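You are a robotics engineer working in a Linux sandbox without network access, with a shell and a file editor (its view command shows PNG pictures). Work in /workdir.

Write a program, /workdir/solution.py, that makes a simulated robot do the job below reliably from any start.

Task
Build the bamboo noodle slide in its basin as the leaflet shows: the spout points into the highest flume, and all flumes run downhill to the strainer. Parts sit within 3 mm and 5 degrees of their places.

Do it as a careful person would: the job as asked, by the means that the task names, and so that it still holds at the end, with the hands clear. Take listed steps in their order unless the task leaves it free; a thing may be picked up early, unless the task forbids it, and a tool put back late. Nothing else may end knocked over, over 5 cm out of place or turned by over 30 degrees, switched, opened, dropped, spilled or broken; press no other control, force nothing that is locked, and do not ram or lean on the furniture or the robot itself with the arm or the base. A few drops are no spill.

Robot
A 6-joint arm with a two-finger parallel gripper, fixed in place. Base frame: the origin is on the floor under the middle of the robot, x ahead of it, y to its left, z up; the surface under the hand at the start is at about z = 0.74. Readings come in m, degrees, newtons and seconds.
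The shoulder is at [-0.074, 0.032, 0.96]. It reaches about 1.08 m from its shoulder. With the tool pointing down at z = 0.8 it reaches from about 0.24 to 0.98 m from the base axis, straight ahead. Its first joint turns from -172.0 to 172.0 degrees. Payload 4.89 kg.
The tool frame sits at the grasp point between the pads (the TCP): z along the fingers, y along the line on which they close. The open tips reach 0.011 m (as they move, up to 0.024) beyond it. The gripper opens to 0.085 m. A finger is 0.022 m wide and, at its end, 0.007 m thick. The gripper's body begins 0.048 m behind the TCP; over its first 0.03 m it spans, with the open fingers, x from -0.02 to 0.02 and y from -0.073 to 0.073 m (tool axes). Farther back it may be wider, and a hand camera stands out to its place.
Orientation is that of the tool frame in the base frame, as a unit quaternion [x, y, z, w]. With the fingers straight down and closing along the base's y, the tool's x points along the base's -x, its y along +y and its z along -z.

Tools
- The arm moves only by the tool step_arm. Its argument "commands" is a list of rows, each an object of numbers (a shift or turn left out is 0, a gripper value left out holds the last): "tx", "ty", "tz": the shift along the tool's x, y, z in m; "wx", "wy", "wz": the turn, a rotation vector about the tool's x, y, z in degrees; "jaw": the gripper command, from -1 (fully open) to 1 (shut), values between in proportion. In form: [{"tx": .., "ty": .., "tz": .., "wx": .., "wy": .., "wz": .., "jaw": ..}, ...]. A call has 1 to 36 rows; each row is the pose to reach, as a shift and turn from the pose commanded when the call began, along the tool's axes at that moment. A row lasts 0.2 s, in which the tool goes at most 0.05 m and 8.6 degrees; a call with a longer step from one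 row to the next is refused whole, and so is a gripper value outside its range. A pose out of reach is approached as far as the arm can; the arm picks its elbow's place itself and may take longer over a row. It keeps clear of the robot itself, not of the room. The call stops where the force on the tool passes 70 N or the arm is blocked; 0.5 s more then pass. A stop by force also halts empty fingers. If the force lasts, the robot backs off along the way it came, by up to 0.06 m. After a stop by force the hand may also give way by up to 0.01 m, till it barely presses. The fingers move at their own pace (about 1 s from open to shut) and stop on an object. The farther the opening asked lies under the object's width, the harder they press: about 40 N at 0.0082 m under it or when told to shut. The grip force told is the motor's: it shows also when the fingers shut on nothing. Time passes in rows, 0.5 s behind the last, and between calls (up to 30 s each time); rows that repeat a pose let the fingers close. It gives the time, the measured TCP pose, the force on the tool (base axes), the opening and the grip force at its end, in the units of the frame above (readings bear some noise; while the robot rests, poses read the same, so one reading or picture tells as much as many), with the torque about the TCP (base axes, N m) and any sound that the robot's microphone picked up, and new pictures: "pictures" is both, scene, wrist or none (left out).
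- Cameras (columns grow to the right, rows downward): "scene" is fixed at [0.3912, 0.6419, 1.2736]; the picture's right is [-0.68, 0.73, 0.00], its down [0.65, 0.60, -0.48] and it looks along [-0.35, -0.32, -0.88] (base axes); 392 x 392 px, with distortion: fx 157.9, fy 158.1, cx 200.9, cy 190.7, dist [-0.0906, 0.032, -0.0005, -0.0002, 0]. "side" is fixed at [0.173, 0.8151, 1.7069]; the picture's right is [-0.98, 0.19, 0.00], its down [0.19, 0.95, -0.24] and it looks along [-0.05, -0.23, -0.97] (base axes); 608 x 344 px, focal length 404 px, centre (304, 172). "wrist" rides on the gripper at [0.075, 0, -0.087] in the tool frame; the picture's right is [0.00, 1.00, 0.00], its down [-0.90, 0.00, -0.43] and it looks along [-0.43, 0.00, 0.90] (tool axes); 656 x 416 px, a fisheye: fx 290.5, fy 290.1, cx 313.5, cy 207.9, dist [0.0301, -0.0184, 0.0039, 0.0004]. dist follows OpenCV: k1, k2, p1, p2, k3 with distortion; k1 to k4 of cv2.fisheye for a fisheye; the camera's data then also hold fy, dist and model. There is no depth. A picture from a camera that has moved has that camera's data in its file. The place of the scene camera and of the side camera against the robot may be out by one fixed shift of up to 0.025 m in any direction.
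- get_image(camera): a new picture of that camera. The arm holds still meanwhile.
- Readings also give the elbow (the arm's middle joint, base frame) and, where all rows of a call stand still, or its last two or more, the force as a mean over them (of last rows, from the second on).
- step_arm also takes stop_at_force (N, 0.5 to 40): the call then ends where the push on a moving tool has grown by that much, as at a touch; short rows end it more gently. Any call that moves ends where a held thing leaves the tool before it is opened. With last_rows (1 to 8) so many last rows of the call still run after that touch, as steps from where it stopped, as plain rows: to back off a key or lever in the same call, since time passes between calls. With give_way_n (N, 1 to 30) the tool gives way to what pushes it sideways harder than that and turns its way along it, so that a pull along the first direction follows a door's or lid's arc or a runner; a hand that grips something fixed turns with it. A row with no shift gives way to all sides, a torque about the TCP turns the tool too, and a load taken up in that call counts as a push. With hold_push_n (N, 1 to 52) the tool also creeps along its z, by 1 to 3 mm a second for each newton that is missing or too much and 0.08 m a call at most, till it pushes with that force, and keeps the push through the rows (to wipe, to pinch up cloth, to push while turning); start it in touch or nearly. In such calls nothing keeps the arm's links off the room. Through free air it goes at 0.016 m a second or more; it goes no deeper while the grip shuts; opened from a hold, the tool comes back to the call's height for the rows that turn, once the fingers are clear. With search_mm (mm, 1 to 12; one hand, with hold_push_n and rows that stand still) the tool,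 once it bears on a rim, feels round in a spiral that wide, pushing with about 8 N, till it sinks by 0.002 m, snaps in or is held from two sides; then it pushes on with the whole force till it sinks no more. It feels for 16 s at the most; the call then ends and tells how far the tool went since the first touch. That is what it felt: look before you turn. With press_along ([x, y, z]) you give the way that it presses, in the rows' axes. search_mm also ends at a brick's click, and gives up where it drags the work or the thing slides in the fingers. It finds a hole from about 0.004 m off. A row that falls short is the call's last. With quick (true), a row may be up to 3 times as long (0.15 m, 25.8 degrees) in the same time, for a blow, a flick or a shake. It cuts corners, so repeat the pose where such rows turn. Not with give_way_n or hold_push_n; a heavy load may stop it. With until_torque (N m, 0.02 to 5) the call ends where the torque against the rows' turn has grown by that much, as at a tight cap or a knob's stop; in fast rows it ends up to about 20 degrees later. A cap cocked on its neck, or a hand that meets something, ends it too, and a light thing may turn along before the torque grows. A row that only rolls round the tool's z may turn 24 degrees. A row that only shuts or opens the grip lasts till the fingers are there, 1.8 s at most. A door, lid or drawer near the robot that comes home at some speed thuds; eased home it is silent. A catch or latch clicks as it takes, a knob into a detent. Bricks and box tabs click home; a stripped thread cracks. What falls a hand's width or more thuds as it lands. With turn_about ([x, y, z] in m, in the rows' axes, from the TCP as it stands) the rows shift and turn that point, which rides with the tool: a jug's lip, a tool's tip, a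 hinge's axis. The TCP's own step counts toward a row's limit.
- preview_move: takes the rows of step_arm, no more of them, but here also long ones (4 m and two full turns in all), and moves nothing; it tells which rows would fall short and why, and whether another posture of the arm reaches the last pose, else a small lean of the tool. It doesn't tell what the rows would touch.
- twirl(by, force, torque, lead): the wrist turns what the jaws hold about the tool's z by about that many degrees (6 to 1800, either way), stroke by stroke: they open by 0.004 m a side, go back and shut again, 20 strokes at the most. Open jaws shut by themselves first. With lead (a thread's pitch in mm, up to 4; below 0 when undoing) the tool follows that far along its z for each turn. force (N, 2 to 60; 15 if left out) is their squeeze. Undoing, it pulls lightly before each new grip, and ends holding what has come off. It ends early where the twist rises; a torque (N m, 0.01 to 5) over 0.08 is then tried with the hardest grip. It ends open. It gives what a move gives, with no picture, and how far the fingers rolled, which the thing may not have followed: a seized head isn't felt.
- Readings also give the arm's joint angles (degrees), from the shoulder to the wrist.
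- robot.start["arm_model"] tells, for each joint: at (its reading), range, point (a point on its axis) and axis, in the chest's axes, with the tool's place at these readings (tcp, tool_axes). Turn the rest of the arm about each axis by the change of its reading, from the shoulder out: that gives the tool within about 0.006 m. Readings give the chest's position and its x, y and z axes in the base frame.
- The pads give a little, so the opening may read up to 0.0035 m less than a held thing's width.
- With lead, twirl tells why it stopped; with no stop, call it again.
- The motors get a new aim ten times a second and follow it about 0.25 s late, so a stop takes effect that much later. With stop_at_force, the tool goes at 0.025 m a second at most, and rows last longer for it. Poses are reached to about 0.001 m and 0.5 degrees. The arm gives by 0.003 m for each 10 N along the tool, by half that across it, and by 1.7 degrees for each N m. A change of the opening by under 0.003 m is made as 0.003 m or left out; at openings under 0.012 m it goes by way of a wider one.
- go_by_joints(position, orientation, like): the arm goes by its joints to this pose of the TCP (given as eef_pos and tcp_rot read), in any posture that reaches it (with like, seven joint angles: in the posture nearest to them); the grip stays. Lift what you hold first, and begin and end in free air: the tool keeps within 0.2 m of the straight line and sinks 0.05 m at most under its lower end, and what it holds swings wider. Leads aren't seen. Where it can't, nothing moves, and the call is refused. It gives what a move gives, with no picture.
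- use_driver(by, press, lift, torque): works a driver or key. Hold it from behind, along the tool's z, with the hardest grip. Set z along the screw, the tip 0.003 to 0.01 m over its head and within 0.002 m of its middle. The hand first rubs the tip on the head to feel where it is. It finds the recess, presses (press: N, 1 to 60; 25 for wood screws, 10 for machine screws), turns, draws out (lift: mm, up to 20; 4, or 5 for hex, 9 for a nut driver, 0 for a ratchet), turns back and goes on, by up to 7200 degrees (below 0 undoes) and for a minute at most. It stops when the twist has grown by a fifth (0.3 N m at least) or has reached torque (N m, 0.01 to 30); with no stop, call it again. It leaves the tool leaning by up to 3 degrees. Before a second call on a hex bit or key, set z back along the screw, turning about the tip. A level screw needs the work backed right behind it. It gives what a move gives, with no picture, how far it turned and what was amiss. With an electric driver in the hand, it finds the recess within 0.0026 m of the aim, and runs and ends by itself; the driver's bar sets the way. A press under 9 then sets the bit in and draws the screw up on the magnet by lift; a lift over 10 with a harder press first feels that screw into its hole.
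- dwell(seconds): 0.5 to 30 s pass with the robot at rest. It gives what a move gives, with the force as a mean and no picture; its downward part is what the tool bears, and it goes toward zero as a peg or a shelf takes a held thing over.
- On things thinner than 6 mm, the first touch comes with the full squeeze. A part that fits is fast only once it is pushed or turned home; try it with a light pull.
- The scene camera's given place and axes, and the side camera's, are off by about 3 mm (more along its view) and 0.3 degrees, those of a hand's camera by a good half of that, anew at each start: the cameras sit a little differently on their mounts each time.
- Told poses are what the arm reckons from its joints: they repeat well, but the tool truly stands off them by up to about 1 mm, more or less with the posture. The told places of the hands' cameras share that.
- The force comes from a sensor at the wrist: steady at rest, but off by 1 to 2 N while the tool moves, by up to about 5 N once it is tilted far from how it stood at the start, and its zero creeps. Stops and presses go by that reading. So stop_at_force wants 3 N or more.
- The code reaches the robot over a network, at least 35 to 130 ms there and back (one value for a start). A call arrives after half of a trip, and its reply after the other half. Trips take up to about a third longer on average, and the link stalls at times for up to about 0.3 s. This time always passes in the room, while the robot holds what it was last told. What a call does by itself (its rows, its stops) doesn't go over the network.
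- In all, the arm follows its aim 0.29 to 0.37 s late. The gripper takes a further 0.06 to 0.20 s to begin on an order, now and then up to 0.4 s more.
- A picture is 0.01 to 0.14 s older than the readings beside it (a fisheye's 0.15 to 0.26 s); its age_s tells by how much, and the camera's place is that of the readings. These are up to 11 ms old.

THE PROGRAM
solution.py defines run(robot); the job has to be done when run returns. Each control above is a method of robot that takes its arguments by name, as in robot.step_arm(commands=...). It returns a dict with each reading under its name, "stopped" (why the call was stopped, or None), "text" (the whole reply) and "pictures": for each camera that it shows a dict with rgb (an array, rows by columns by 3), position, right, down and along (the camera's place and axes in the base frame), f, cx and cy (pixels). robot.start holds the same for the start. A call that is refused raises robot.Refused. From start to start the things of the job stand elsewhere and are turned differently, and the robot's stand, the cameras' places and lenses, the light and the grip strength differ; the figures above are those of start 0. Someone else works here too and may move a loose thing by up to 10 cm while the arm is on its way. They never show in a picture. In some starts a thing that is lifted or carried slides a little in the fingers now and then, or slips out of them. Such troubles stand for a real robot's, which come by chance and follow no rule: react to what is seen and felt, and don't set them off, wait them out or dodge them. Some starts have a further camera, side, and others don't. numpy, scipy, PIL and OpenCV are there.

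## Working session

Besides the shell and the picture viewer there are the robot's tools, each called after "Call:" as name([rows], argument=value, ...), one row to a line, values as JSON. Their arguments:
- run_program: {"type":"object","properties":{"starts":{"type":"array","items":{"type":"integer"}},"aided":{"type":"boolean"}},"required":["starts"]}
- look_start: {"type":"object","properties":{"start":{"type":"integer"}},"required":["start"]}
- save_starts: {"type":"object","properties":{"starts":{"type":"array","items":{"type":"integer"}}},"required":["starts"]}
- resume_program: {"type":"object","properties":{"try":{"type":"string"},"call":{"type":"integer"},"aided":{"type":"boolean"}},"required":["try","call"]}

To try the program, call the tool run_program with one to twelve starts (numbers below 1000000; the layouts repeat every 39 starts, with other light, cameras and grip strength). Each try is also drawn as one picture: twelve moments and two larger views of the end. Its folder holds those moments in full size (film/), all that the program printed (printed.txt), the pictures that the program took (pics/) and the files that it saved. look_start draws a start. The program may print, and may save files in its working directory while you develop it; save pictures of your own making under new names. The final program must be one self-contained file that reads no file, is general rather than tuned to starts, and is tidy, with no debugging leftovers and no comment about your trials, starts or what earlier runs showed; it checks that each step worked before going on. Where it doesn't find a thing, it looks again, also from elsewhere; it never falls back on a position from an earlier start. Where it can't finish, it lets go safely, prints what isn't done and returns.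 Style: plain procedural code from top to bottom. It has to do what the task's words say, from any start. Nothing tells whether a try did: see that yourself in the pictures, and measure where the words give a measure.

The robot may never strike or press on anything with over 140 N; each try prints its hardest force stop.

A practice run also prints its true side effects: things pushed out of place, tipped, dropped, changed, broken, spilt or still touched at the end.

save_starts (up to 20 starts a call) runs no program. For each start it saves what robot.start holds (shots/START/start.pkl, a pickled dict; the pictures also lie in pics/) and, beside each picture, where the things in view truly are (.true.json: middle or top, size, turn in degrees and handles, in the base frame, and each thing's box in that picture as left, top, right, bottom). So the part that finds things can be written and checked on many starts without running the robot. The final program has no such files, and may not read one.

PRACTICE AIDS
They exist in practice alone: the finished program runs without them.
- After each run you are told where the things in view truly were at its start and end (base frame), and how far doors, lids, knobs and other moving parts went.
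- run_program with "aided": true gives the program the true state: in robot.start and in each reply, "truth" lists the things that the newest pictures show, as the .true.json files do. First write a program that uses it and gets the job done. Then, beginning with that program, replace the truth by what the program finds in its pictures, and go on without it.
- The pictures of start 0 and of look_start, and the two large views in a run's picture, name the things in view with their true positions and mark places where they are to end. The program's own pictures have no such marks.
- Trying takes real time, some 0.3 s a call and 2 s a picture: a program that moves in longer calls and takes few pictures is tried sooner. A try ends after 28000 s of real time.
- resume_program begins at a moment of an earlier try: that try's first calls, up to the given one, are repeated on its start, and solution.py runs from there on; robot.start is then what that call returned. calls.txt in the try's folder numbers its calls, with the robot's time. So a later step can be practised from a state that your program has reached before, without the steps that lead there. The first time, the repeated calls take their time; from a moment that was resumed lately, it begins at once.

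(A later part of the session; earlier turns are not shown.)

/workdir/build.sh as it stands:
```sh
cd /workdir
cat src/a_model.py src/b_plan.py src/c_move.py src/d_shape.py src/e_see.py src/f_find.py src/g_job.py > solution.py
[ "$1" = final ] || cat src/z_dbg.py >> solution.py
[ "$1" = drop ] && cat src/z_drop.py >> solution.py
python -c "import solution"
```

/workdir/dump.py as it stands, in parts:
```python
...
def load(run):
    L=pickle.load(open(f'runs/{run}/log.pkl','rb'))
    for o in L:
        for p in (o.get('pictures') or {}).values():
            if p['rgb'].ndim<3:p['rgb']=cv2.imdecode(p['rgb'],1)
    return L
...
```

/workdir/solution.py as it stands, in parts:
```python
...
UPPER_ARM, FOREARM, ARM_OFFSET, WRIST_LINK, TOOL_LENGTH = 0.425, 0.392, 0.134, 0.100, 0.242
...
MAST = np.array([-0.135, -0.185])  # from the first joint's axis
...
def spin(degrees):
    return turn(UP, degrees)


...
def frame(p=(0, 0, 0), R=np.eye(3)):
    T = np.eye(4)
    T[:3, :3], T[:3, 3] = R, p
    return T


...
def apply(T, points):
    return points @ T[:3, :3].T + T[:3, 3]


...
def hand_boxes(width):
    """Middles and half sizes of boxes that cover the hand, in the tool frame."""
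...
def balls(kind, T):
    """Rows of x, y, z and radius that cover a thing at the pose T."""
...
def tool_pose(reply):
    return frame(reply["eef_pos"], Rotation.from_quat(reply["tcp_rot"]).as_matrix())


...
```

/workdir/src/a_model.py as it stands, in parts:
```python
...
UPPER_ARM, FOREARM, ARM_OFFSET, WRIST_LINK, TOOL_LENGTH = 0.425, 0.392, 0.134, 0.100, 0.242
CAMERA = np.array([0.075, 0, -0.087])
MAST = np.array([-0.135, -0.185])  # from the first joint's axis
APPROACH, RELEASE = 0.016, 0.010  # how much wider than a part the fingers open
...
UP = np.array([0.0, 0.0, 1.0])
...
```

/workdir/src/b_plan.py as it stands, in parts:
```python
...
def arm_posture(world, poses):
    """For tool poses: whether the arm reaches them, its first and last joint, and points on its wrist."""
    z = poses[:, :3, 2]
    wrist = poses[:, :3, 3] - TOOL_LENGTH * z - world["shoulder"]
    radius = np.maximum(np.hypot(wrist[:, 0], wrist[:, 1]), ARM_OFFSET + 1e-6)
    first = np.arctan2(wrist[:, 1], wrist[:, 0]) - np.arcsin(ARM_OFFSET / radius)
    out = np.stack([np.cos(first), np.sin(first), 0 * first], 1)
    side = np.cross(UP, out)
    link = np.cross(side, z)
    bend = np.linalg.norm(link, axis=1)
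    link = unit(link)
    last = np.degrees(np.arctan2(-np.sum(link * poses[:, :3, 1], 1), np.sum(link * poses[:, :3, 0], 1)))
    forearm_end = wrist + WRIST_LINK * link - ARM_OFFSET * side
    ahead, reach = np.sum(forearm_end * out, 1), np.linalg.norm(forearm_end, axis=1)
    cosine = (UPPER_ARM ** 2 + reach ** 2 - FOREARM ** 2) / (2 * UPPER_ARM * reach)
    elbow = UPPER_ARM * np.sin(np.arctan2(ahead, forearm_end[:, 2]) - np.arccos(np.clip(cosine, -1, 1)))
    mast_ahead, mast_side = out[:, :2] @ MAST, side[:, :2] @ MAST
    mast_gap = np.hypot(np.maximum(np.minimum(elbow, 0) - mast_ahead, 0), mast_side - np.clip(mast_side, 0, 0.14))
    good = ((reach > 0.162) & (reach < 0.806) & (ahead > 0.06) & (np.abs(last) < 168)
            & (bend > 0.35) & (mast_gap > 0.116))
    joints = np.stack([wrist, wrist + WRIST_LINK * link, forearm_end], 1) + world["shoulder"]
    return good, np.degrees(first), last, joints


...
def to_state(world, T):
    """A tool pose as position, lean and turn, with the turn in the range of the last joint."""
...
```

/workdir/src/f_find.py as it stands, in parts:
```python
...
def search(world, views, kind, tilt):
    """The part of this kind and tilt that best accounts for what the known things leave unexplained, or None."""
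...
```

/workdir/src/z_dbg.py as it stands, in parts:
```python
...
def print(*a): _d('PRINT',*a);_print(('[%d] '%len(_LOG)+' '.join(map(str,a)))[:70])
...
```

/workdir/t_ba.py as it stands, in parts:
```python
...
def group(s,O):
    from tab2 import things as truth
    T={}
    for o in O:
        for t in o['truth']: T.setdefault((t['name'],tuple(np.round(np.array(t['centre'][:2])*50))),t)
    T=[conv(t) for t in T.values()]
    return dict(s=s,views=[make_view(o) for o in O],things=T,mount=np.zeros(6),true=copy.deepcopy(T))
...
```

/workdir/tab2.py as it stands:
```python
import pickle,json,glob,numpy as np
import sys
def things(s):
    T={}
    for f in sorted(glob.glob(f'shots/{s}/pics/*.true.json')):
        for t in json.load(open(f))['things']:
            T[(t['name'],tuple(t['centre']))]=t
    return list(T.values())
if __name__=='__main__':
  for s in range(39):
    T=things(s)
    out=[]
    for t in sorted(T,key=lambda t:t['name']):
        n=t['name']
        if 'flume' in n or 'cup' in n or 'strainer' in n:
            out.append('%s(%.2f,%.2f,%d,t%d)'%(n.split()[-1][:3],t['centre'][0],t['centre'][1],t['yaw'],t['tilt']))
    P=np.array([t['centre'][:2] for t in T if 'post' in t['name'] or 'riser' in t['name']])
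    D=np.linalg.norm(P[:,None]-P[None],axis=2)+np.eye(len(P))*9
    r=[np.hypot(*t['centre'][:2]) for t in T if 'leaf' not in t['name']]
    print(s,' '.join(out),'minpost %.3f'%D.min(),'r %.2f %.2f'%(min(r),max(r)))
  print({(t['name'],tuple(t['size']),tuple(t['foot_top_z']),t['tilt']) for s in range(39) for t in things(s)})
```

```bash
cd /workdir && cat > t_self2.py <<'E'
import pickle,numpy as np
import solution as S
rows=pickle.load(open('v/rows.pkl','rb'))
def seg(p,a,b):
    t=np.clip(np.sum((p-a)*(b-a),-1)/np.sum((b-a)**2,-1),0,1)
    return np.linalg.norm(p-a-t[...,None]*(b-a),axis=-1)
F=[];B=[];Y=[]
for bad,T,f,l,j,sh,y in rows:
    R=S.spin(f);loc=lambda p:(p-sh)@R
    wr,w2,fe=j@R
    reach=np.linalg.norm(fe)
    a=np.arctan2(fe[0],fe[2])-np.arccos((S.UPPER_ARM**2+reach**2-S.FOREARM**2)/(2*S.UPPER_ARM*reach))
    el=S.UPPER_ARM*np.array([np.sin(a),0,np.cos(a)])
    side=np.array([0,.134,0])
    link=(w2-wr)*10;fa=(fe-el)/S.FOREARM
    w1=np.degrees(np.arctan2(np.cross(fa,link)[1],fa@link))
    z=T[:3,2]@R
    pts={'wr':wr,'w2':w2,'fl':wr+.08*z,'body':wr+.16*z,'tcp':wr+.235*z,'cam':loc(S.apply(T,S.CAMERA+(0,0,-.015))),'back':wr-.04*z}
    d={'w1':w1}
    for n,p in pts.items():
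        d[n+'-up']=seg(p,side,side+el);d[n+'-fore']=seg(p,el,fe);d[n+'-base']=seg(p,np.array([0,0,-.3]),np.zeros(3))
    F.append(d);B.append(bad);Y.append(y)
B=np.array(B);Y=np.array(Y);K=list(F[0]);X=np.array([[d[k] for k in K] for d in F])
j4=np.char.startswith(Y,'joint 4')&B;body=np.char.startswith(Y,'the arm would')&B
print('w1 bad',np.sort(X[j4,0]).round(0));print('good w1 hist',np.histogram(X[~B,0],np.arange(-180,181,20))[0])
left=body.copy()
for it in range(8):
    best=None
    for k in range(1,len(K)):
        for q in (0,0.05,.1,.2,.5):
            th=np.percentile(X[~B,k],q);n=(X[left,k]<th+.004).sum();c=(X[~B,k]<th+.004).sum()
            if best is None or n-0.15*c>best[0]:best=(n-0.15*c,k,th+.004,n,c)
    _,k,th,n,c=best;left&=X[:,k]>=th;print(K[k],round(th,3),n,c,'left',left.sum())
for i in np.flatnonzero(left)[:14]:print({k:round(float(v),3) for k,v in sorted(F[i].items(),key=lambda e:abs(e[1]))[:4]},round(rows[i][2]))
print((~B).sum())
E
python t_self2.py
```

```text
w1 bad [-11. -10.  -9.  -9.  -9.  -9.  -9.  -9.  -9.  -9.  -8.  -8.  -8.  -8.
  -8.  -7.  -7.  -7.  -7.  -7.  -7.  -6.  -6.  -6.  -6.  -6.  -6.]
good w1 hist [1130  497  119    6    0    0    0    0   60  329  535  804  988 1475
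 2425 4908 8870 3258]
body-up 0.159 32 82 left 85
w2-base 0.205 10 13 left 75
cam-up 0.107 6 5 left 69
body-fore 0.105 4 17 left 65
back-base 0.218 5 25 left 60
body-up 0.128 0 1 left 60
body-up 0.128 0 1 left 60
body-up 0.128 0 1 left 60
{'cam-fore': 0.094, 'body-fore': 0.119, 'fl-fore': 0.121, 'w2-fore': 0.134} 29
{'w2-fore': 0.134, 'back-fore': 0.16, 'wr-fore': 0.167, 'fl-fore': 0.206} -17
{'w2-fore': 0.134, 'back-fore': 0.158, 'body-up': 0.161, 'wr-fore': 0.167} -63
{'w2-fore': 0.134, 'back-fore': 0.154, 'wr-fore': 0.167, 'tcp-up': 0.176} -24
{'fl-fore': 0.099, 'body-fore': 0.112, 'w2-fore': 0.134, 'wr-fore': 0.139} 46
{'w2-fore': 0.134, 'back-fore': 0.159, 'wr-fore': 0.167, 'tcp-up': 0.196} -24
{'fl-fore': 0.127, 'body-fore': 0.13, 'w2-fore': 0.134, 'cam-fore': 0.153} 55
{'fl-fore': 0.128, 'body-fore': 0.132, 'w2-fore': 0.134, 'cam-fore': 0.145} 36
{'w2-fore': 0.134, 'back-fore': 0.161, 'wr-fore': 0.167, 'fl-fore': 0.205} -25
{'w2-fore': 0.134, 'cam-fore': 0.138, 'fl-fore': 0.138, 'body-fore': 0.152} 66
{'tcp-up': 0.131, 'w2-fore': 0.134, 'back-fore': 0.162, 'wr-fore': 0.167} -17
{'w2-fore': 0.134, 'tcp-up': 0.152, 'back-fore': 0.156, 'body-up': 0.161} -30
{'w2-fore': 0.134, 'back-fore': 0.155, 'wr-fore': 0.167, 'tcp-up': 0.176} -51
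{'cam-up': 0.108, 'w2-fore': 0.134, 'back-fore': 0.15, 'wr-fore': 0.167} -44
25404
```

```bash
cd /workdir && cat > t_self2.py <<'E'
import pickle,numpy as np
import solution as S
rows=pickle.load(open('v/rows.pkl','rb'))
def seg(p,a,b):
    t=np.clip(np.sum((p-a)*(b-a),-1)/np.sum((b-a)**2,-1),0,1)
    return np.linalg.norm(p-a-t[...,None]*(b-a),axis=-1)
F=[];B=[];Y=[];E=[]
for bad,T,f,l,j,sh,y in rows:
    R=S.spin(f);loc=lambda p:(p-sh)@R
    wr,w2,fe=j@R
    reach=np.linalg.norm(fe)
    a=np.arctan2(fe[0],fe[2])-np.arccos((S.UPPER_ARM**2+reach**2-S.FOREARM**2)/(2*S.UPPER_ARM*reach))
    el=S.UPPER_ARM*np.array([np.sin(a),0,np.cos(a)])
    side=np.array([0,.134,0])
    link=(w2-wr)*10;fa=(fe-el)/S.FOREARM
    w1=np.degrees(np.arctan2(np.cross(fa,link)[1],fa@link))
    z=T[:3,2]@R
    pts={'wr':wr,'w2':w2,'fe':fe,'fl':wr+.08*z,'body':wr+.16*z,'tcp':wr+.235*z,'cam':loc(S.apply(T,S.CAMERA+(0,0,-.015)))}
    d={'w1':w1}
    m=np.r_[S.MAST,0]@R
    for n,p in pts.items():
        d[n+'-up']=seg(p,side,side+el);d[n+'-base']=seg(p,np.array([0,0,-.3]),np.zeros(3));d[n+'-mast']=np.hypot(*(p-m)[:2])
        if n in('fl','body','tcp','cam'):d[n+'-fore']=seg(p,el,fe)
    d['elbow-mast']=min(np.hypot(*(el+s*side-m)[:2]) for s in (0,.5,1))
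    F.append(d);B.append(bad);Y.append(y);E.append((f,el.round(2),wr.round(2),z.round(2),T[:3,3].round(2)))
B=np.array(B);Y=np.array(Y);K=list(F[0]);X=np.array([[d[k] for k in K] for d in F])
body=np.char.startswith(Y,'the arm would')&B
mn=X[~B].min(0)
print({k:round(float(v),3) for k,v in zip(K,mn)})
ex=X[:,1:]-mn[1:]
for i in np.flatnonzero(body):
    o=np.argsort(ex[i])[:2]
    if ex[i,o[0]]>0.012:print([(K[k+1],round(float(X[i,k+1]),3)) for k in o],'first %.0f'%E[i][0],*E[i][1:])
import collections
print(collections.Counter(K[1+np.argmin(ex[i])] for i in np.flatnonzero(body) if ex[i].min()<=.012))
E
python t_self2.py
```

```text
{'w1': -179.997, 'wr-up': 0.114, 'wr-base': 0.217, 'wr-mast': 0.284, 'w2-up': 0.149, 'w2-base': 0.201, 'w2-mast': 0.281, 'fe-up': 0.201, 'fe-base': 0.15, 'fe-mast': 0.15, 'fl-up': 0.143, 'fl-base': 0.205, 'fl-mast': 0.342, 'fl-fore': 0.081, 'body-up': 0.124, 'body-base': 0.187, 'body-mast': 0.381, 'body-fore': 0.087, 'tcp-up': 0.095, 'tcp-base': 0.199, 'tcp-mast': 0.35, 'tcp-fore': 0.142, 'cam-up': 0.103, 'cam-base': 0.147, 'cam-mast': 0.318, 'cam-fore': 0.033, 'elbow-mast': 0.116}
[('tcp-fore', 0.159), ('body-fore', 0.119)] first 29 [0.18 0.   0.38] [ 0.33  0.13 -0.09] [-0.36 -0.92 -0.15] [0.32 0.04 0.84]
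[('tcp-base', 0.252), ('body-base', 0.268)] first -17 [0.19 0.   0.38] [ 0.32  0.13 -0.09] [-0.87  0.37 -0.33] [0.24 0.18 0.79]
[('body-up', 0.155), ('fe-up', 0.238)] first -46 [-0.27  0.    0.33] [0.19 0.13 0.16] [-0.32  0.4  -0.86] [0.3  0.08 0.91]
[('fe-up', 0.229), ('body-mast', 0.41)] first -63 [-0.19  0.    0.38] [0.22 0.13 0.1 ] [-0.45  0.43 -0.78] [0.32 0.01 0.88]
[('body-up', 0.182), ('fe-up', 0.266)] first -24 [-0.19  0.    0.38] [0.24 0.13 0.14] [-0.51  0.55 -0.67] [0.27 0.2  0.94]
[('fl-fore', 0.099), ('tcp-fore', 0.162)] first 46 [0.25 0.   0.34] [0.3  0.13 0.04] [ 0.47 -0.87 -0.17] [0.41 0.25 0.96]
[('tcp-base', 0.251), ('body-base', 0.26)] first -24 [0.22 0.   0.36] [ 0.31  0.13 -0.12] [-0.91  0.41 -0.08] [0.24 0.18 0.82]
[('fe-up', 0.23), ('tcp-fore', 0.172)] first 55 [-0.05  0.    0.42] [0.26 0.13 0.15] [ 0.25 -0.85 -0.46] [0.31 0.22 1.  ]
[('body-up', 0.15), ('fl-up', 0.185)] first -57 [-0.33  0.    0.27] [0.15 0.13 0.19] [-0.39  0.59 -0.71] [0.32 0.1  0.98]
[('tcp-fore', 0.174), ('body-fore', 0.132)] first 36 [-0.03  0.    0.42] [0.34 0.13 0.1 ] [-0.25 -0.84 -0.48] [0.32 0.11 0.95]
[('tcp-base', 0.256), ('fe-up', 0.26)] first -25 [0.09 0.   0.41] [ 0.3   0.13 -0.02] [-0.72  0.35 -0.6 ] [0.27 0.14 0.79]
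[('fe-up', 0.217), ('w2-up', 0.171)] first 66 [-0.02  0.    0.42] [0.27 0.13 0.07] [-0.08 -0.71 -0.7 ] [0.19 0.21 0.86]
[('body-up', 0.151), ('fl-up', 0.173)] first -50 [-0.06  0.    0.42] [0.22 0.13 0.02] [-0.71  0.65 -0.26] [0.32 0.15 0.92]
[('tcp-base', 0.232), ('tcp-up', 0.131)] first -17 [-0.02  0.    0.42] [0.31 0.13 0.07] [-0.86  0.31 -0.41] [0.22 0.17 0.93]
[('body-mast', 0.411), ('body-up', 0.157)] first -63 [-0.02  0.    0.42] [0.27 0.13 0.04] [-0.83  0.44 -0.35] [0.31 0.05 0.91]
[('body-up', 0.161), ('tcp-up', 0.152)] first -30 [-0.2   0.    0.38] [0.23 0.13 0.13] [-0.56  0.49 -0.66] [0.27 0.17 0.93]
[('body-mast', 0.457), ('tcp-up', 0.176)] first -51 [0.   0.   0.42] [0.32 0.13 0.06] [-0.82  0.51 -0.26] [0.34 0.07 0.96]
[('body-up', 0.151), ('fl-up', 0.18)] first -20 [-0.18  0.    0.38] [0.21 0.13 0.1 ] [-0.61  0.6  -0.51] [0.22 0.24 0.93]
[('body-up', 0.178), ('fl-up', 0.212)] first -28 [-0.08  0.    0.42] [0.26 0.13 0.08] [-0.71  0.64 -0.28] [0.27 0.22 0.97]
[('tcp-fore', 0.173), ('body-fore', 0.132)] first 28 [0.02 0.   0.42] [0.37 0.13 0.09] [-0.21 -0.85 -0.49] [0.37 0.09 0.93]
[('body-up', 0.171), ('tcp-up', 0.143)] first -55 [0.   0.   0.42] [0.29 0.13 0.04] [-0.85  0.44 -0.29] [0.31 0.07 0.93]
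[('tcp-base', 0.215), ('body-base', 0.22)] first -26 [-0.32  0.    0.27] [0.16 0.13 0.21] [-0.03  0.06 -1.  ] [0.27 0.06 0.93]
[('body-up', 0.162), ('cam-up', 0.151)] first -38 [-0.26  0.    0.33] [0.19 0.13 0.19] [-0.58  0.54 -0.61] [0.27 0.17 1.  ]
[('body-mast', 0.396), ('fl-mast', 0.373)] first -69 [-0.01  0.    0.42] [0.29 0.13 0.06] [-0.9   0.44 -0.08] [0.31 0.02 1.  ]
[('tcp-base', 0.223), ('tcp-up', 0.126)] first -27 [-0.27  0.    0.33] [0.21 0.13 0.21] [-0.41  0.25 -0.88] [0.25 0.12 0.96]
[('body-up', 0.141), ('cam-up', 0.128)] first -53 [-0.06  0.    0.42] [0.25 0.13 0.04] [-0.8   0.41 -0.43] [0.28 0.1  0.9 ]
[('fe-up', 0.292), ('w2-up', 0.26)] first -33 [-0.01  0.    0.42] [0.33 0.13 0.07] [-0.42  0.78 -0.46] [0.43 0.15 0.92]
[('tcp-fore', 0.166), ('body-fore', 0.125)] first 22 [0.05 0.   0.42] [0.35 0.13 0.04] [-0.4  -0.88 -0.25] [0.33 0.02 0.94]
[('tcp-up', 0.118), ('body-up', 0.153)] first -35 [-0.29  0.    0.31] [0.17 0.13 0.24] [-0.69  0.4  -0.6 ] [0.19 0.19 1.05]
[('w2-base', 0.22), ('fe-base', 0.174)] first -28 [0.37 0.   0.21] [ 0.23  0.13 -0.04] [ 0.77  0.4  -0.49] [0.53 0.01 0.8 ]
[('fe-up', 0.269), ('w2-up', 0.233)] first -64 [0.08 0.   0.42] [ 0.32  0.13 -0.01] [-0.38  0.86 -0.33] [ 0.47 -0.05  0.87]
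[('body-up', 0.138), ('fl-up', 0.165)] first -62 [-0.29  0.    0.31] [0.17 0.13 0.14] [-0.52  0.61 -0.6 ] [0.33 0.09 0.96]
[('elbow-mast', 0.146), ('fe-up', 0.263)] first 45 [-0.08  0.    0.42] [0.3  0.13 0.14] [-0.07 -0.33 -0.94] [0.22 0.24 0.87]
[('fe-up', 0.261), ('w2-up', 0.224)] first -6 [0.15 0.   0.4 ] [ 0.3   0.13 -0.07] [-0.59  0.7  -0.41] [0.25 0.28 0.8 ]
[('fl-fore', 0.118), ('w2-base', 0.24)] first 113 [0.35 0.   0.25] [ 0.23  0.13 -0.02] [ 0.82 -0.47 -0.32] [-0.12  0.39  0.86]
[('fl-fore', 0.119), ('w2-base', 0.254)] first 58 [0.36 0.   0.23] [ 0.25  0.13 -0.04] [ 0.83 -0.47 -0.32] [0.28 0.39 0.84]
[('tcp-fore', 0.161), ('body-fore', 0.121)] first 78 [0.2  0.   0.37] [0.34 0.13 0.06] [ 0.31 -0.91 -0.28] [0.23 0.39 0.95]
[('w2-base', 0.241), ('fe-base', 0.2)] first 55 [0.36 0.   0.23] [ 0.25  0.13 -0.04] [ 0.88 -0.16 -0.46] [0.25 0.43 0.81]
[('tcp-base', 0.23), ('body-up', 0.17)] first 3 [-0.04  0.    0.42] [0.29 0.13 0.05] [-0.79  0.31 -0.54] [0.15 0.21 0.88]
[('fe-up', 0.229), ('w2-up', 0.185)] first 109 [0.07 0.   0.42] [0.3  0.13 0.05] [-0.   -0.51 -0.86] [-0.05  0.28  0.8 ]
[('w2-base', 0.229), ('fe-up', 0.235)] first 49 [0.33 0.   0.26] [ 0.25  0.13 -0.02] [ 0.78  0.06 -0.63] [0.23 0.43 0.79]
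[('elbow-mast', 0.191), ('fe-up', 0.297)] first 4 [-0.07  0.    0.42] [0.28 0.13 0.09] [-0.52  0.82 -0.24] [0.19 0.34 0.99]
[('fl-fore', 0.114), ('cam-fore', 0.087)] first 116 [0.34 0.   0.26] [ 0.27  0.13 -0.03] [ 0.71 -0.63 -0.33] [-0.12  0.41  0.85]
[('wr-up', 0.168), ('w2-base', 0.255)] first 108 [0.35 0.   0.25] [ 0.25  0.13 -0.03] [ 0.95 -0.09 -0.31] [-0.19  0.42  0.86]
[('w2-base', 0.231), ('wr-up', 0.146)] first 86 [0.34 0.   0.25] [ 0.22  0.13 -0.02] [ 0.9  -0.25 -0.36] [0.02 0.45 0.86]
[('w2-base', 0.242), ('fe-up', 0.251)] first 55 [0.34 0.   0.25] [ 0.26  0.13 -0.04] [ 0.56  0.7  -0.45] [0.04 0.5  0.81]
[('fe-up', 0.24), ('w2-up', 0.199)] first 104 [0.09 0.   0.42] [0.31 0.13 0.07] [ 0.18 -0.65 -0.73] [-0.    0.35  0.85]
[('tcp-fore', 0.195), ('fl-fore', 0.138)] first 89 [0.03 0.   0.42] [0.41 0.13 0.12] [-0.27 -0.72 -0.64] [0.1  0.34 0.92]
[('tcp-fore', 0.155), ('fl-fore', 0.094)] first 97 [0.36 0.   0.23] [ 0.26  0.13 -0.05] [ 0.29 -0.9  -0.34] [0.1  0.33 0.82]
[('fl-fore', 0.148), ('elbow-mast', 0.189)] first 97 [0.02 0.   0.42] [0.36 0.13 0.09] [-0.19 -0.58 -0.8 ] [0.03 0.31 0.86]
[('tcp-mast', 0.38), ('tcp-base', 0.231)] first 60 [-0.03  0.    0.42] [0.3  0.13 0.06] [-0.83  0.3  -0.47] [-0.07  0.19  0.91]
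[('tcp-fore', 0.172), ('body-fore', 0.131)] first 79 [0.15 0.   0.4 ] [0.39 0.13 0.07] [ 0.22 -0.85 -0.48] [0.22 0.43 0.92]
[('elbow-mast', 0.136), ('tcp-base', 0.227)] first 36 [-0.1   0.    0.41] [0.25 0.13 0.07] [-0.65  0.3  -0.69] [0.01 0.22 0.86]
[('tcp-base', 0.241), ('elbow-mast', 0.166)] first 69 [-0.06  0.    0.42] [0.33 0.13 0.12] [-0.4  -0.49 -0.77] [0.13 0.23 0.9 ]
[('cam-base', 0.168), ('tcp-base', 0.229)] first 23 [0.06 0.   0.42] [ 0.25  0.13 -0.03] [-0.85  0.38 -0.37] [0.02 0.23 0.84]
[('w2-base', 0.236), ('fl-fore', 0.116)] first 99 [0.36 0.   0.22] [ 0.24  0.13 -0.04] [ 0.78 -0.51 -0.37] [-0.02  0.42  0.83]
[('elbow-mast', 0.138), ('fe-up', 0.241)] first 42 [-0.09  0.    0.41] [0.27 0.13 0.1 ] [-0.34  0.24 -0.91] [0.07 0.27 0.84]
[('tcp-fore', 0.164), ('fl-fore', 0.114)] first 101 [0.25 0.   0.35] [0.29 0.13 0.02] [ 0.3  -0.89 -0.33] [0.07 0.37 0.9 ]
[('fe-up', 0.234), ('w2-up', 0.192)] first 85 [0.04 0.   0.42] [0.24 0.13 0.16] [ 0.93 -0.13 -0.36] [-0.01  0.47  1.03]
[('w2-base', 0.232), ('wr-up', 0.148)] first 35 [0.35 0.   0.24] [ 0.23  0.13 -0.03] [ 0.92  0.15 -0.37] [0.33 0.4  0.84]
[('fl-fore', 0.1), ('tcp-fore', 0.168)] first 69 [0.25 0.   0.34] [0.32 0.13 0.05] [ 0.56 -0.82 -0.11] [0.28 0.4  0.98]
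Counter({'cam-up': 19, 'w2-base': 11, 'body-up': 5, 'fe-up': 5, 'fe-base': 5, 'fl-fore': 2, 'fl-up': 2, 'tcp-up': 2, 'elbow-mast': 2, 'body-fore': 1, 'tcp-mast': 1, 'cam-base': 1})
```

```bash
cd /workdir && cat > t_self3.py <<'E'
import pickle,numpy as np
import solution as S
rows=pickle.load(open('v/rows.pkl','rb'))
def seg(p,a,b):
    t=np.clip(np.sum((p-a)*(b-a),-1)/np.sum((b-a)**2,-1),0,1)
    return np.linalg.norm(p-a-t[...,None]*(b-a),axis=-1)
mid,half=S.hand_boxes(0.085)
def hand(T,P):
    d=np.abs(((P-T[:3,3])@T[:3,:3])[:,None]-mid)-half
    return np.linalg.norm(np.maximum(d,0),axis=2).min()
F=[];B=[];Y=[];E=[]
for bad,T,f,l,j,sh,y in rows:
    if not bad and np.random.rand()>.4:continue
    R=S.spin(f);glob=lambda p:p@R.T+sh
    wr,w2,fe=j@R
    reach=np.linalg.norm(fe)
    a=np.arctan2(fe[0],fe[2])-np.arccos((S.UPPER_ARM**2+reach**2-S.FOREARM**2)/(2*S.UPPER_ARM*reach))
    el=S.UPPER_ARM*np.array([np.sin(a),0,np.cos(a)])
    side=np.array([0,.134,0])
    link=(w2-wr)*10;fa=(fe-el)/S.FOREARM
    w1=np.degrees(np.arctan2(np.cross(fa,link)[1],fa@link))
    st=S.balls('stand',S.frame(sh))
    d={'w1':w1,'hand-up':hand(T,glob(np.linspace(side,side+el,12))),'hand-fore':hand(T,glob(np.linspace(el,fe,12))),
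       'hand-base':hand(T,glob(np.linspace((0,0,-.15),(0,0,0),5))),'hand-stand':hand(T,st[:-3,:3])}
    for n,p in dict(wr=wr,w2=w2,fe=fe).items():
        d[n+'-up']=seg(p,side,side+el);d[n+'-base']=seg(p,np.array([0,0,-.3]),np.zeros(3));d[n+'-stand']=np.linalg.norm(st[:-3,:3]-glob(p),axis=1).min()
    F.append(d);B.append(bad);Y.append(y);E.append((f,el.round(2),wr.round(2),(T[:3,2]@R).round(2),T[:3,3].round(2)))
B=np.array(B);Y=np.array(Y);K=list(F[0]);X=np.array([[d[k] for k in K] for d in F])
body=np.char.startswith(Y,'the arm would')&B
mn=np.percentile(X[~B],0.1,axis=0)
print({k:round(float(v),3) for k,v in zip(K,mn)})
ex=X[:,1:]-mn[1:]
for i in np.flatnonzero(body):
    o=np.argsort(ex[i])[:2]
    if ex[i,o[0]]>0.015:print([(K[k+1],round(float(X[i,k+1]),3)) for k in o],'first %.0f'%E[i][0],*E[i][1:])
import collections
print(collections.Counter(K[1+np.argmin(ex[i])] for i in np.flatnonzero(body) if ex[i].min()<=.015))
E
python t_self3.py
```

```text
{'w1': -179.743, 'hand-up': 0.079, 'hand-fore': 0.017, 'hand-base': 0.136, 'hand-stand': 0.062, 'wr-up': 0.131, 'wr-base': 0.243, 'wr-stand': 0.18, 'w2-up': 0.152, 'w2-base': 0.208, 'w2-stand': 0.121, 'fe-up': 0.203, 'fe-base': 0.159, 'fe-stand': 0.105}
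[('hand-fore', 0.059), ('hand-stand', 0.103)] first 29 [0.18 0.   0.38] [ 0.33  0.13 -0.09] [-0.36 -0.92 -0.15] [0.32 0.04 0.84]
[('hand-fore', 0.045), ('wr-stand', 0.232)] first 8 [0.39 0.   0.17] [ 0.31  0.13 -0.11] [ 0.67 -0.73 -0.13] [0.53 0.02 0.82]
[('hand-up', 0.122), ('wr-base', 0.306)] first -24 [-0.19  0.    0.38] [0.24 0.13 0.14] [-0.51  0.55 -0.67] [0.27 0.2  0.94]
[('hand-fore', 0.047), ('fe-up', 0.28)] first 46 [0.25 0.   0.34] [0.3  0.13 0.04] [ 0.47 -0.87 -0.17] [0.41 0.25 0.96]
[('fe-up', 0.23), ('w2-up', 0.187)] first 55 [-0.05  0.    0.42] [0.26 0.13 0.15] [ 0.25 -0.85 -0.46] [0.31 0.22 1.  ]
[('hand-fore', 0.061), ('hand-base', 0.203)] first 36 [-0.03  0.    0.42] [0.34 0.13 0.1 ] [-0.25 -0.84 -0.48] [0.32 0.11 0.95]
[('hand-stand', 0.11), ('fe-up', 0.26)] first -25 [0.09 0.   0.41] [ 0.3   0.13 -0.02] [-0.72  0.35 -0.6 ] [0.27 0.14 0.79]
[('hand-up', 0.159), ('hand-base', 0.228)] first -51 [0.   0.   0.42] [0.32 0.13 0.06] [-0.82  0.51 -0.26] [0.34 0.07 0.96]
[('hand-up', 0.117), ('wr-base', 0.299)] first -28 [-0.08  0.    0.42] [0.26 0.13 0.08] [-0.71  0.64 -0.28] [0.27 0.22 0.97]
[('hand-fore', 0.06), ('fe-up', 0.301)] first 28 [0.02 0.   0.42] [0.37 0.13 0.09] [-0.21 -0.85 -0.49] [0.37 0.09 0.93]
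[('hand-up', 0.123), ('hand-base', 0.197)] first -55 [0.   0.   0.42] [0.29 0.13 0.04] [-0.85  0.44 -0.29] [0.31 0.07 0.93]
[('hand-up', 0.109), ('hand-base', 0.196)] first -69 [-0.01  0.    0.42] [0.29 0.13 0.06] [-0.9   0.44 -0.08] [0.31 0.02 1.  ]
[('fe-up', 0.292), ('w2-up', 0.26)] first -33 [-0.01  0.    0.42] [0.33 0.13 0.07] [-0.42  0.78 -0.46] [0.43 0.15 0.92]
[('hand-fore', 0.055), ('hand-base', 0.232)] first 22 [0.05 0.   0.42] [0.35 0.13 0.04] [-0.4  -0.88 -0.25] [0.33 0.02 0.94]
[('wr-stand', 0.24), ('fe-up', 0.269)] first -64 [0.08 0.   0.42] [ 0.32  0.13 -0.01] [-0.38  0.86 -0.33] [ 0.47 -0.05  0.87]
[('fe-up', 0.263), ('w2-up', 0.227)] first 45 [-0.08  0.    0.42] [0.3  0.13 0.14] [-0.07 -0.33 -0.94] [0.22 0.24 0.87]
[('fe-up', 0.261), ('w2-up', 0.224)] first -6 [0.15 0.   0.4 ] [ 0.3   0.13 -0.07] [-0.59  0.7  -0.41] [0.25 0.28 0.8 ]
[('hand-fore', 0.049), ('fe-up', 0.278)] first 78 [0.2  0.   0.37] [0.34 0.13 0.06] [ 0.31 -0.91 -0.28] [0.23 0.39 0.95]
[('fe-up', 0.229), ('w2-up', 0.185)] first 109 [0.07 0.   0.42] [0.3  0.13 0.05] [-0.   -0.51 -0.86] [-0.05  0.28  0.8 ]
[('wr-base', 0.322), ('fe-up', 0.297)] first 4 [-0.07  0.    0.42] [0.28 0.13 0.09] [-0.52  0.82 -0.24] [0.19 0.34 0.99]
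[('fe-up', 0.27), ('w2-up', 0.234)] first 72 [-0.1   0.    0.41] [0.28 0.13 0.23] [ 0.44  0.72 -0.54] [-0.11  0.46  1.06]
[('fe-up', 0.24), ('w2-up', 0.199)] first 104 [0.09 0.   0.42] [0.31 0.13 0.07] [ 0.18 -0.65 -0.73] [-0.    0.35  0.85]
[('hand-fore', 0.066), ('fe-up', 0.332)] first 89 [0.03 0.   0.42] [0.41 0.13 0.12] [-0.27 -0.72 -0.64] [0.1  0.34 0.92]
[('hand-fore', 0.071), ('fe-up', 0.288)] first 97 [0.02 0.   0.42] [0.36 0.13 0.09] [-0.19 -0.58 -0.8 ] [0.03 0.31 0.86]
[('hand-fore', 0.058), ('fe-up', 0.302)] first 79 [0.15 0.   0.4 ] [0.39 0.13 0.07] [ 0.22 -0.85 -0.48] [0.22 0.43 0.92]
[('hand-base', 0.182), ('hand-fore', 0.106)] first 69 [-0.06  0.    0.42] [0.33 0.13 0.12] [-0.4  -0.49 -0.77] [0.13 0.23 0.9 ]
[('fe-up', 0.241), ('w2-up', 0.201)] first 42 [-0.09  0.    0.41] [0.27 0.13 0.1 ] [-0.34  0.24 -0.91] [0.07 0.27 0.84]
[('hand-fore', 0.051), ('fe-up', 0.241)] first 101 [0.25 0.   0.35] [0.29 0.13 0.02] [ 0.3  -0.89 -0.33] [0.07 0.37 0.9 ]
[('fe-up', 0.234), ('w2-up', 0.192)] first 85 [0.04 0.   0.42] [0.24 0.13 0.16] [ 0.93 -0.13 -0.36] [-0.01  0.47  1.03]
[('hand-fore', 0.041), ('wr-up', 0.224)] first 69 [0.25 0.   0.34] [0.32 0.13 0.05] [ 0.56 -0.82 -0.11] [0.28 0.4  0.98]
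Counter({'hand-up': 43, 'fe-stand': 11, 'w2-stand': 10, 'fe-base': 6, 'wr-base': 4, 'wr-up': 3, 'hand-stand': 3, 'hand-base': 3, 'fe-up': 2, 'w2-up': 1, 'hand-fore': 1})
```

```bash
cd /workdir && python - <<'E'
s=open('src/b_plan.py').read()
old=s[s.index("    elbow = UPPER_ARM * np.sin("):s.index("    return good, np.degrees(first), last, joints")]
new='''    lift = np.arctan2(ahead, forearm_end[:, 2]) - np.arccos(np.clip(cosine, -1, 1))
    elbow = UPPER_ARM * np.sin(lift)
    fold = np.degrees(np.arctan2(np.sum(link * out, 1), link[:, 2])
                      - np.arctan2(ahead - elbow, forearm_end[:, 2] - UPPER_ARM * np.cos(lift))) % 360
    mast_ahead, mast_side = out[:, :2] @ MAST, side[:, :2] @ MAST
    mast_gap = np.hypot(np.maximum(np.minimum(elbow, 0) - mast_ahead, 0), mast_side - np.clip(mast_side, 0, 0.14))
    over_stand = (forearm_end[:, 2] < -0.02) & (ahead < 0.225)
    good = ((reach > 0.162) & (reach < 0.806) & (ahead > 0.06) & (np.abs(last) < 168) & (fold < 250)
            & (bend > 0.35) & (mast_gap > 0.116) & ~over_stand)
    joints = np.stack([wrist, wrist + WRIST_LINK * link, forearm_end], 1) + world["shoulder"]
'''
open('src/b_plan.py','w').write(s.replace(old,new))
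E
sh build.sh && cat > t_self4.py <<'E'
import pickle,numpy as np,glob,collections
import solution as S
rows=pickle.load(open('v/rows.pkl','rb'))
c=collections.Counter()
for bad,T,f,l,j,sh,y in rows:
    g=S.arm_posture({'shoulder':sh},T[None])[0][0]
    rad=np.hypot(*(T[:2,3]-sh[:2]))
    c[(y[:8] if bad else 'ok',bool(g),rad>.3)]+=1
for k in sorted(c):print(k,c[k])
for r in sorted(glob.glob('runs/024_*')):
    L=pickle.load(open(r+'/log.pkl','rb'));sh=np.add(L[0]['chest position'],L[0]['arm_model']['point'][0])
    g=S.arm_posture({'shoulder':sh},np.array([S.tool_pose(e) for e in L]))[0]
    print(r[-8:],np.flatnonzero(~g))
E
python t_self4.py; sed -n 1,60p t_fall3.py
```

```text
('joint 4 ', False, np.True_) 27
('joint 6 ', False, np.True_) 8
('joint 6 ', True, np.False_) 6
('joint 6 ', True, np.True_) 32
('ok', False, np.False_) 7
('ok', False, np.True_) 721
('ok', True, np.False_) 2951
('ok', True, np.True_) 21725
('the arm ', False, np.True_) 31
('the arm ', True, np.False_) 64
('the arm ', True, np.True_) 23
start119 []
start123 [178 179 180 181 182 183]
start125 []
start129 []
start132 []
start135 []
start138 []
start141 []
start144 []
start146 []
start149 []
start152 []
from t_fall import *
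def P(w,i):return plan_step(w,i) or plan_detour(w,i) or plan_clearing(w,i)
for s in map(int,sys.argv[1:]):
    rng=np.random.default_rng(s);w=mkworld(truth(s));out=[];t0=time.time()
    for i,(k,_,_,yaw) in enumerate(STEPS):
        for n in range(4):
            c=P(w,i)
            p=c['part']
            if c['step'] is not None:
                w2=copy.deepcopy(w);q=w2['parts'][[x is p for x in w['parts']].index(True)];T=lie(w2,q,rng)
                if T is not None:
                    q['pose']=T;w2['parts']=[x for x in w2['parts'] if x is q or x['kind']!=k or x['step'] is not None]
                    for m in range(7):
                        d=P(w2,i)
                        if not d or d['step'] is not None:break
                        d['part']['pose']=d['goal'];d['part']['step']=None;w2['tool']=shifted(d['goal']@d['hold'],UP*HOVER)
                    if not d or d['step'] is None:
                        holds,width,_=grasps(k,True,False);Q=T@holds;low=height_over_table(w2,Q,width+APPROACH)>.003;g=arm_posture(w2,Q)[0]
                        gp=room_above(w2,Q,width+APPROACH,obstacles(w2,q),-Q[:,:3,2])
                        out.append('%s:X%d(%d/%d/%d)'%(k[:2],m,low.sum(),(low&g).sum(),(gp>.002).sum()))
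                    else: out.append('%s:%d'%(k[:2],m))
            p['pose']=c['goal'];p['step']=c['step'];w['tool']=shifted(c['goal']@c['hold'],UP*HOVER)
            if c['step'] is not None:break
    print(s,' '.join(out),'%.0fs'%(time.time()-t0),flush=True)
```

```bash
cd /workdir && python - <<'E'
import pickle,re,numpy as np,solution as S
n=0
for r in ('025_start123','025_start0'):
  w,out=pickle.load(open(f'runs/{r}/pv.pkl','rb'))
  for P,o in out:
    m=re.search(r'row (\d+): joint 6.*?and ([\d.]+) deg',o)
    if m and n<14:
        k=int(m.group(1))-1;g,f,l,j=S.arm_posture(w,P);n+=1
        print(k,m.group(2),l[max(k-4,0):k+2].round(0), 'max jump',np.abs(np.diff(l)).max().round(0))
E
```

```text
23 24.0 [-135. -138. -141. -143. -145. -147.] max jump 11.0
18 25.0 [136. 141. 145. 148. 151. 154.] max jump 10.0
14 29.0 [121. 127. 132. 136. 140. 143.] max jump 12.0
18 39.0 [121. 123. 125. 126. 126. 127.] max jump 10.0
21 31.0 [119. 120. 121. 122. 122. 122.] max jump 9.0
21 29.0 [-124. -128. -131. -134. -136. -139.] max jump 11.0
23 39.0 [-135. -139. -143. -147. -150. -153.] max jump 10.0
26 35.0 [145. 148. 150. 152. 153. 155.] max jump 8.0
23 44.0 [-121. -125. -129. -133. -136. -139.] max jump 10.0
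25 20.0 [150. 153. 155. 157. 159. 161.] max jump 9.0
22 42.0 [-122. -126. -130. -134. -137. -140.] max jump 10.0
26 16.0 [-153. -156. -159. -162. -164. -166.] max jump 10.0
15 40.0 [114. 119. 122. 126. 129. 131.] max jump 11.0
27 28.0 [150. 152. 154. 155. 156. 156.] max jump 9.0
```

```bash
cd /workdir && python - <<'E'
import pickle,numpy as np,solution as S
rows=pickle.load(open('v/rows.pkl','rb'))
A=[]
for bad,T,f,l,j,sh,y in rows:
    fe=j[2]@S.spin(f)
    if fe[2]<0.02 and fe[0]<.3 and (not bad or y.startswith('the arm would')):A.append((bad,fe[0],fe[2],f))
L=pickle.load(open('runs/024_start123/log.pkl','rb'));w=L[185]['world']
for i in (178,183,185,186):
    g,f,l,j=S.arm_posture(w,S.tool_pose(L[i])[None]);fe=(j[0,2]-w['shoulder'])@S.spin(f[0]);print(i,fe.round(3))
A=np.array(A)
from PIL import Image,ImageDraw
im=Image.new('RGB',(700,700),'white');d=ImageDraw.Draw(im)
for b,x,z,f in sorted(A.tolist()):
    p=((x-.1)*3000+30,(0.02-z)*2500+10);r=4 if b else 1;d.ellipse([p[0]-r,p[1]-r,p[0]+r,p[1]+r],fill='red' if b else 'gray')
    if b:d.text((p[0]+5,p[1]-5),'%.0f'%f,fill='blue')
for x in np.arange(.1,.31,.02):d.text(((x-.1)*3000+20,688),'%.2f'%x,fill='black')
for z in np.arange(-.24,.03,.02):d.text((0,(0.02-z)*2500+5),'%.2f'%z,fill='black')
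im.save('v/s.png')
E
```

```text
178 [ 0.204  0.    -0.024]
183 [ 0.206  0.    -0.042]
185 [ 0.205 -0.     0.013]
186 [ 0.19  -0.     0.062]
```

View /workdir/v/s.png

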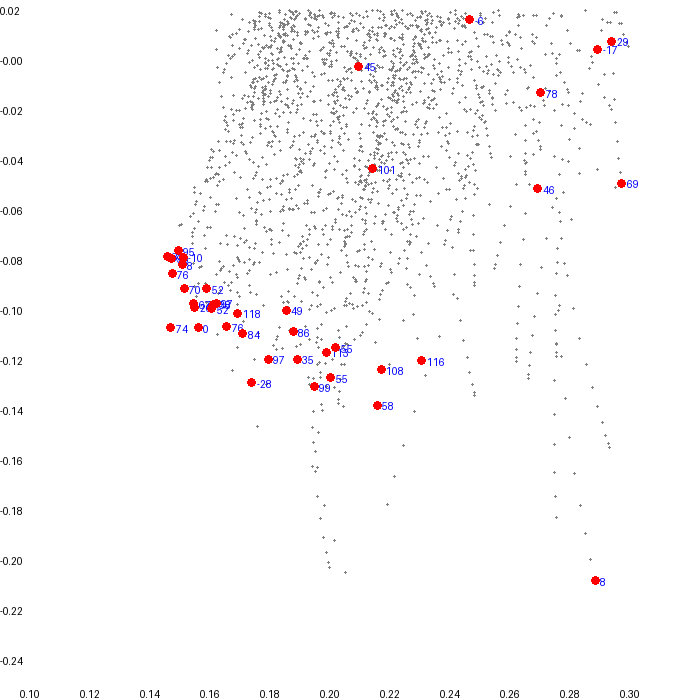

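```bash
cd /workdir && python - <<'E'
s=open('src/b_plan.py').read()
old=s[s.index("    lift = np.arctan2(ahead"):s.index("    return good, np.degrees(first), last, joints")]
new='''    lift = np.arctan2(ahead, forearm_end[:, 2]) - np.arccos(np.clip(cosine, -1, 1))
    upper_arm = np.sin(lift)[:, None] * out + np.outer(np.cos(lift), UP)
    forearm = forearm_end - UPPER_ARM * upper_arm
    fold = np.degrees(np.arctan2(np.sum(np.cross(forearm, link) * side, 1), np.sum(forearm * link, 1))) % 360
    hand = HAND_CORNERS @ poses[:, :3].transpose(0, 2, 1) - (world["shoulder"] + ARM_OFFSET * side)[:, None]
    along = np.clip(hand @ upper_arm[:, :, None], 0, UPPER_ARM)
    arm_gap = np.linalg.norm(hand - along * upper_arm[:, None], axis=2).min(1)
    mast_ahead, mast_side = out[:, :2] @ MAST, side[:, :2] @ MAST
    mast_gap = np.hypot(np.maximum(np.minimum(UPPER_ARM * np.sin(lift), 0) - mast_ahead, 0),
                        mast_side - np.clip(mast_side, 0, 0.14))
    over_stand = (forearm_end[:, 2] < -0.07) & (ahead < 0.24)
    good = ((reach > 0.162) & (reach < 0.806) & (ahead > 0.06) & (np.abs(last) < 168) & (fold < 250)
            & (bend > 0.35) & (arm_gap > 0.098) & (mast_gap > 0.116) & ~over_stand)
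    joints = np.stack([wrist, wrist + WRIST_LINK * link, forearm_end], 1) + world["shoulder"]
    world['dbg']=arm_gap
'''
open('src/b_plan.py','w').write(s.replace(old,new))
s=open('src/a_model.py').read()
s=s.replace('''MAST = np''','''HAND_CORNERS = np.array([(0, 0.072, -0.07, 1), (0, -0.072, -0.07, 1), (0, 0.05, 0.01, 1), (0, -0.05, 0.01, 1),
                         (0.1, 0, -0.08, 1), (0.1, 0, -0.135, 1), (-0.058, 0, -0.1, 1)])
MAST = np''')
open('src/a_model.py','w').write(s)
E
sh build.sh; python t_self4.py; python - <<'E'
import pickle,numpy as np,solution as S,glob
L=pickle.load(open('runs/024_start123/log.pkl','rb'));w=L[185]['world']
S.arm_posture(w,np.array([S.tool_pose(L[i]) for i in (178,183,185,186)]));print(w['dbg'])
rows=pickle.load(open('v/rows.pkl','rb'));G=[];B=[]
for bad,T,f,l,j,sh,y in rows:
    w={'shoulder':sh};S.arm_posture(w,T[None])
    if not bad:G.append(w['dbg'][0])
    elif y.startswith('the arm would'):B.append(w['dbg'][0])
b=np.arange(.06,.16,.005);print(b.round(3));print(np.histogram(G,b)[0]);print(np.histogram(B,b)[0])
E
```

```text
('joint 4 ', False, np.True_) 27
('joint 6 ', False, np.True_) 5
('joint 6 ', True, np.False_) 6
('joint 6 ', True, np.True_) 35
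('ok', False, np.False_) 94
('ok', False, np.True_) 303
('ok', True, np.False_) 2864
('ok', True, np.True_) 22143
('the arm ', False, np.False_) 43
('the arm ', False, np.True_) 35
('the arm ', True, np.False_) 21
('the arm ', True, np.True_) 19
start119 []
start123 [186 187 188 189 190 191]
start125 []
start129 []
start132 []
start135 []
start138 []
start141 []
start144 []
start146 [79 80 81 82]
start149 []
start152 []
[0.16775143 0.17277864 0.1435907  0.09049214]
[0.06  0.065 0.07  0.075 0.08  0.085 0.09  0.095 0.1   0.105 0.11  0.115
 0.12  0.125 0.13  0.135 0.14  0.145 0.15  0.155]
[  0   1   2   5  10  25  32  62  80  92 109 124 117 137 159 150 152 181
 187]
[ 1  5  4  5  5 11 12  4  4  0  0  0  1  1  1  2  1  0  0]
```

```bash
cd /workdir && python - <<'E'
import pickle,numpy as np,solution as S,glob
L=pickle.load(open('runs/024_start146/log.pkl','rb'));w=L[0];w={'shoulder':np.add(L[0]['chest position'],L[0]['arm_model']['point'][0])}
for i in range(78,84):
    T=S.tool_pose(L[i]);g=S.arm_posture(w,T[None]);print(i,L[i]['tag'],g[0],w['dbg'].round(3),S.to_state(w,T).round(2),L[i]['joint angles'])
E
cat t_plan.py | head -50
```

```text
78 look<transfer [ True] [0.161] [  0.24   0.23   0.9    0.75   0.37 200.15] [23.5, -23.9, 0.0, 146.1, 122.2, 89.2, 3.4]
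79 travel<take<transfer [False] [0.097] [2.2000e-01 1.5000e-01 8.4000e-01 8.0800e+00 2.2720e+01 1.5961e+02] [-5.0, -20.4, 0.0, 151.3, 107.5, 84.1, 14.2]
80 travel<take<transfer [False] [0.097] [2.2000e-01 1.4000e-01 8.3000e-01 8.4400e+00 2.2300e+01 1.5975e+02] [-5.5, -17.8, 0.0, 153.1, 112.2, 84.0, 13.5]
81 look<take<transfer [False] [0.097] [2.2000e-01 1.5000e-01 8.3000e-01 8.3300e+00 2.2320e+01 1.5975e+02] [-5.5, -17.8, 0.0, 153.1, 112.2, 84.0, 13.5]
82 glide<take<transfer [False] [0.098] [2.2000e-01 1.5000e-01 8.2000e-01 8.1200e+00 2.2370e+01 1.6023e+02] [-5.2, -17.5, 0.0, 153.1, 112.6, 84.1, 13.2]
83 feel_down<take<transfer [ True] [0.117] [2.2000e-01 1.5000e-01 7.7000e-01 8.1200e+00 2.2370e+01 1.6023e+02] [-5.1, -2.9, 0.0, 157.5, 131.5, 84.1, 13.3]
import sys,time
for f in('a_model','b_plan','d_shape'): exec(open(f'src/{f}.py').read())
from tab2 import things as truth
NAMES={'short':'short post','medium':'medium post','tall':'tall post','riser':'riser','flume':'flume','cup':'spout cup','strainer':'strainer','basin':'basin','leaflet':'leaflet'}
def conv(t):
    k=[v for n,v in NAMES.items() if n in t['name']][0]
    R=spin(t['yaw']);p=np.array(t['centre']);p[2]=t['foot_top_z'][0]
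    if k=='spout cup':p=p-R[:,0]*.0145
    if k=='leaflet':p=p-R[:,1]*.0965
    return dict(kind=k,pose=frame(p,R),step=None)
def mkworld(T):
    T=[conv(t) for t in T]
    w=dict(shoulder=np.array([.06,0,.96]),table=.74)
    w['basin']=[t for t in T if t['kind']=='basin'][0]
    w['parts']=[t for t in T if t['kind'] in WIDTH]
    L=[t for t in T if t['kind']=='leaflet']
    B=w['basin']['pose'];y=heading(B[:3,0]);y=y if wrap(y)<0 else y+180
    if not L: L=[dict(kind='leaflet',pose=frame(B[:3,3]+spin(y)[:,1]*.135,spin(y)))]
    w['leaflet']=L[0];w['tool']=frame(B[:3,3]+UP*.3,spin(y-90)@FINGERS_DOWN)
    w['kit area']=cv2.convexHull(np.vstack([balls(t['kind'],t['pose'])[:,:2] for t in w['parts']+[w['basin']]]).astype(np.float32))
    return w
def play(w):
    out=[]
    for i,(k,_,_,yaw) in enumerate(STEPS):
        for n in range(4):
            c=plan_step(w,i) or plan_detour(w,i)
            if not c:
                out.append(k+' FAIL');return out
            p=c['part'];lean=round(angle_between(-(p['pose']@c['hold'])[:3,2],UP));p['pose']=c['goal'];p['step']=c['step'];w['tool']=shifted(c['goal']@c['hold'],UP*HOVER)
            if c['step'] is None: out.append('[aside %s]'%p['kind'])
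            else: out.append('%d'%c['merit']+('/%d'%lean if lean else ''));break
    return out
if __name__=='__main__':
  for s in map(int,sys.argv[1:]) if sys.argv[1:] else range(39):
    w=mkworld(truth(s));t0=time.time()
    print(s,' '.join(play(w)),'%.0fs'%(time.time()-t0),flush=True)
```

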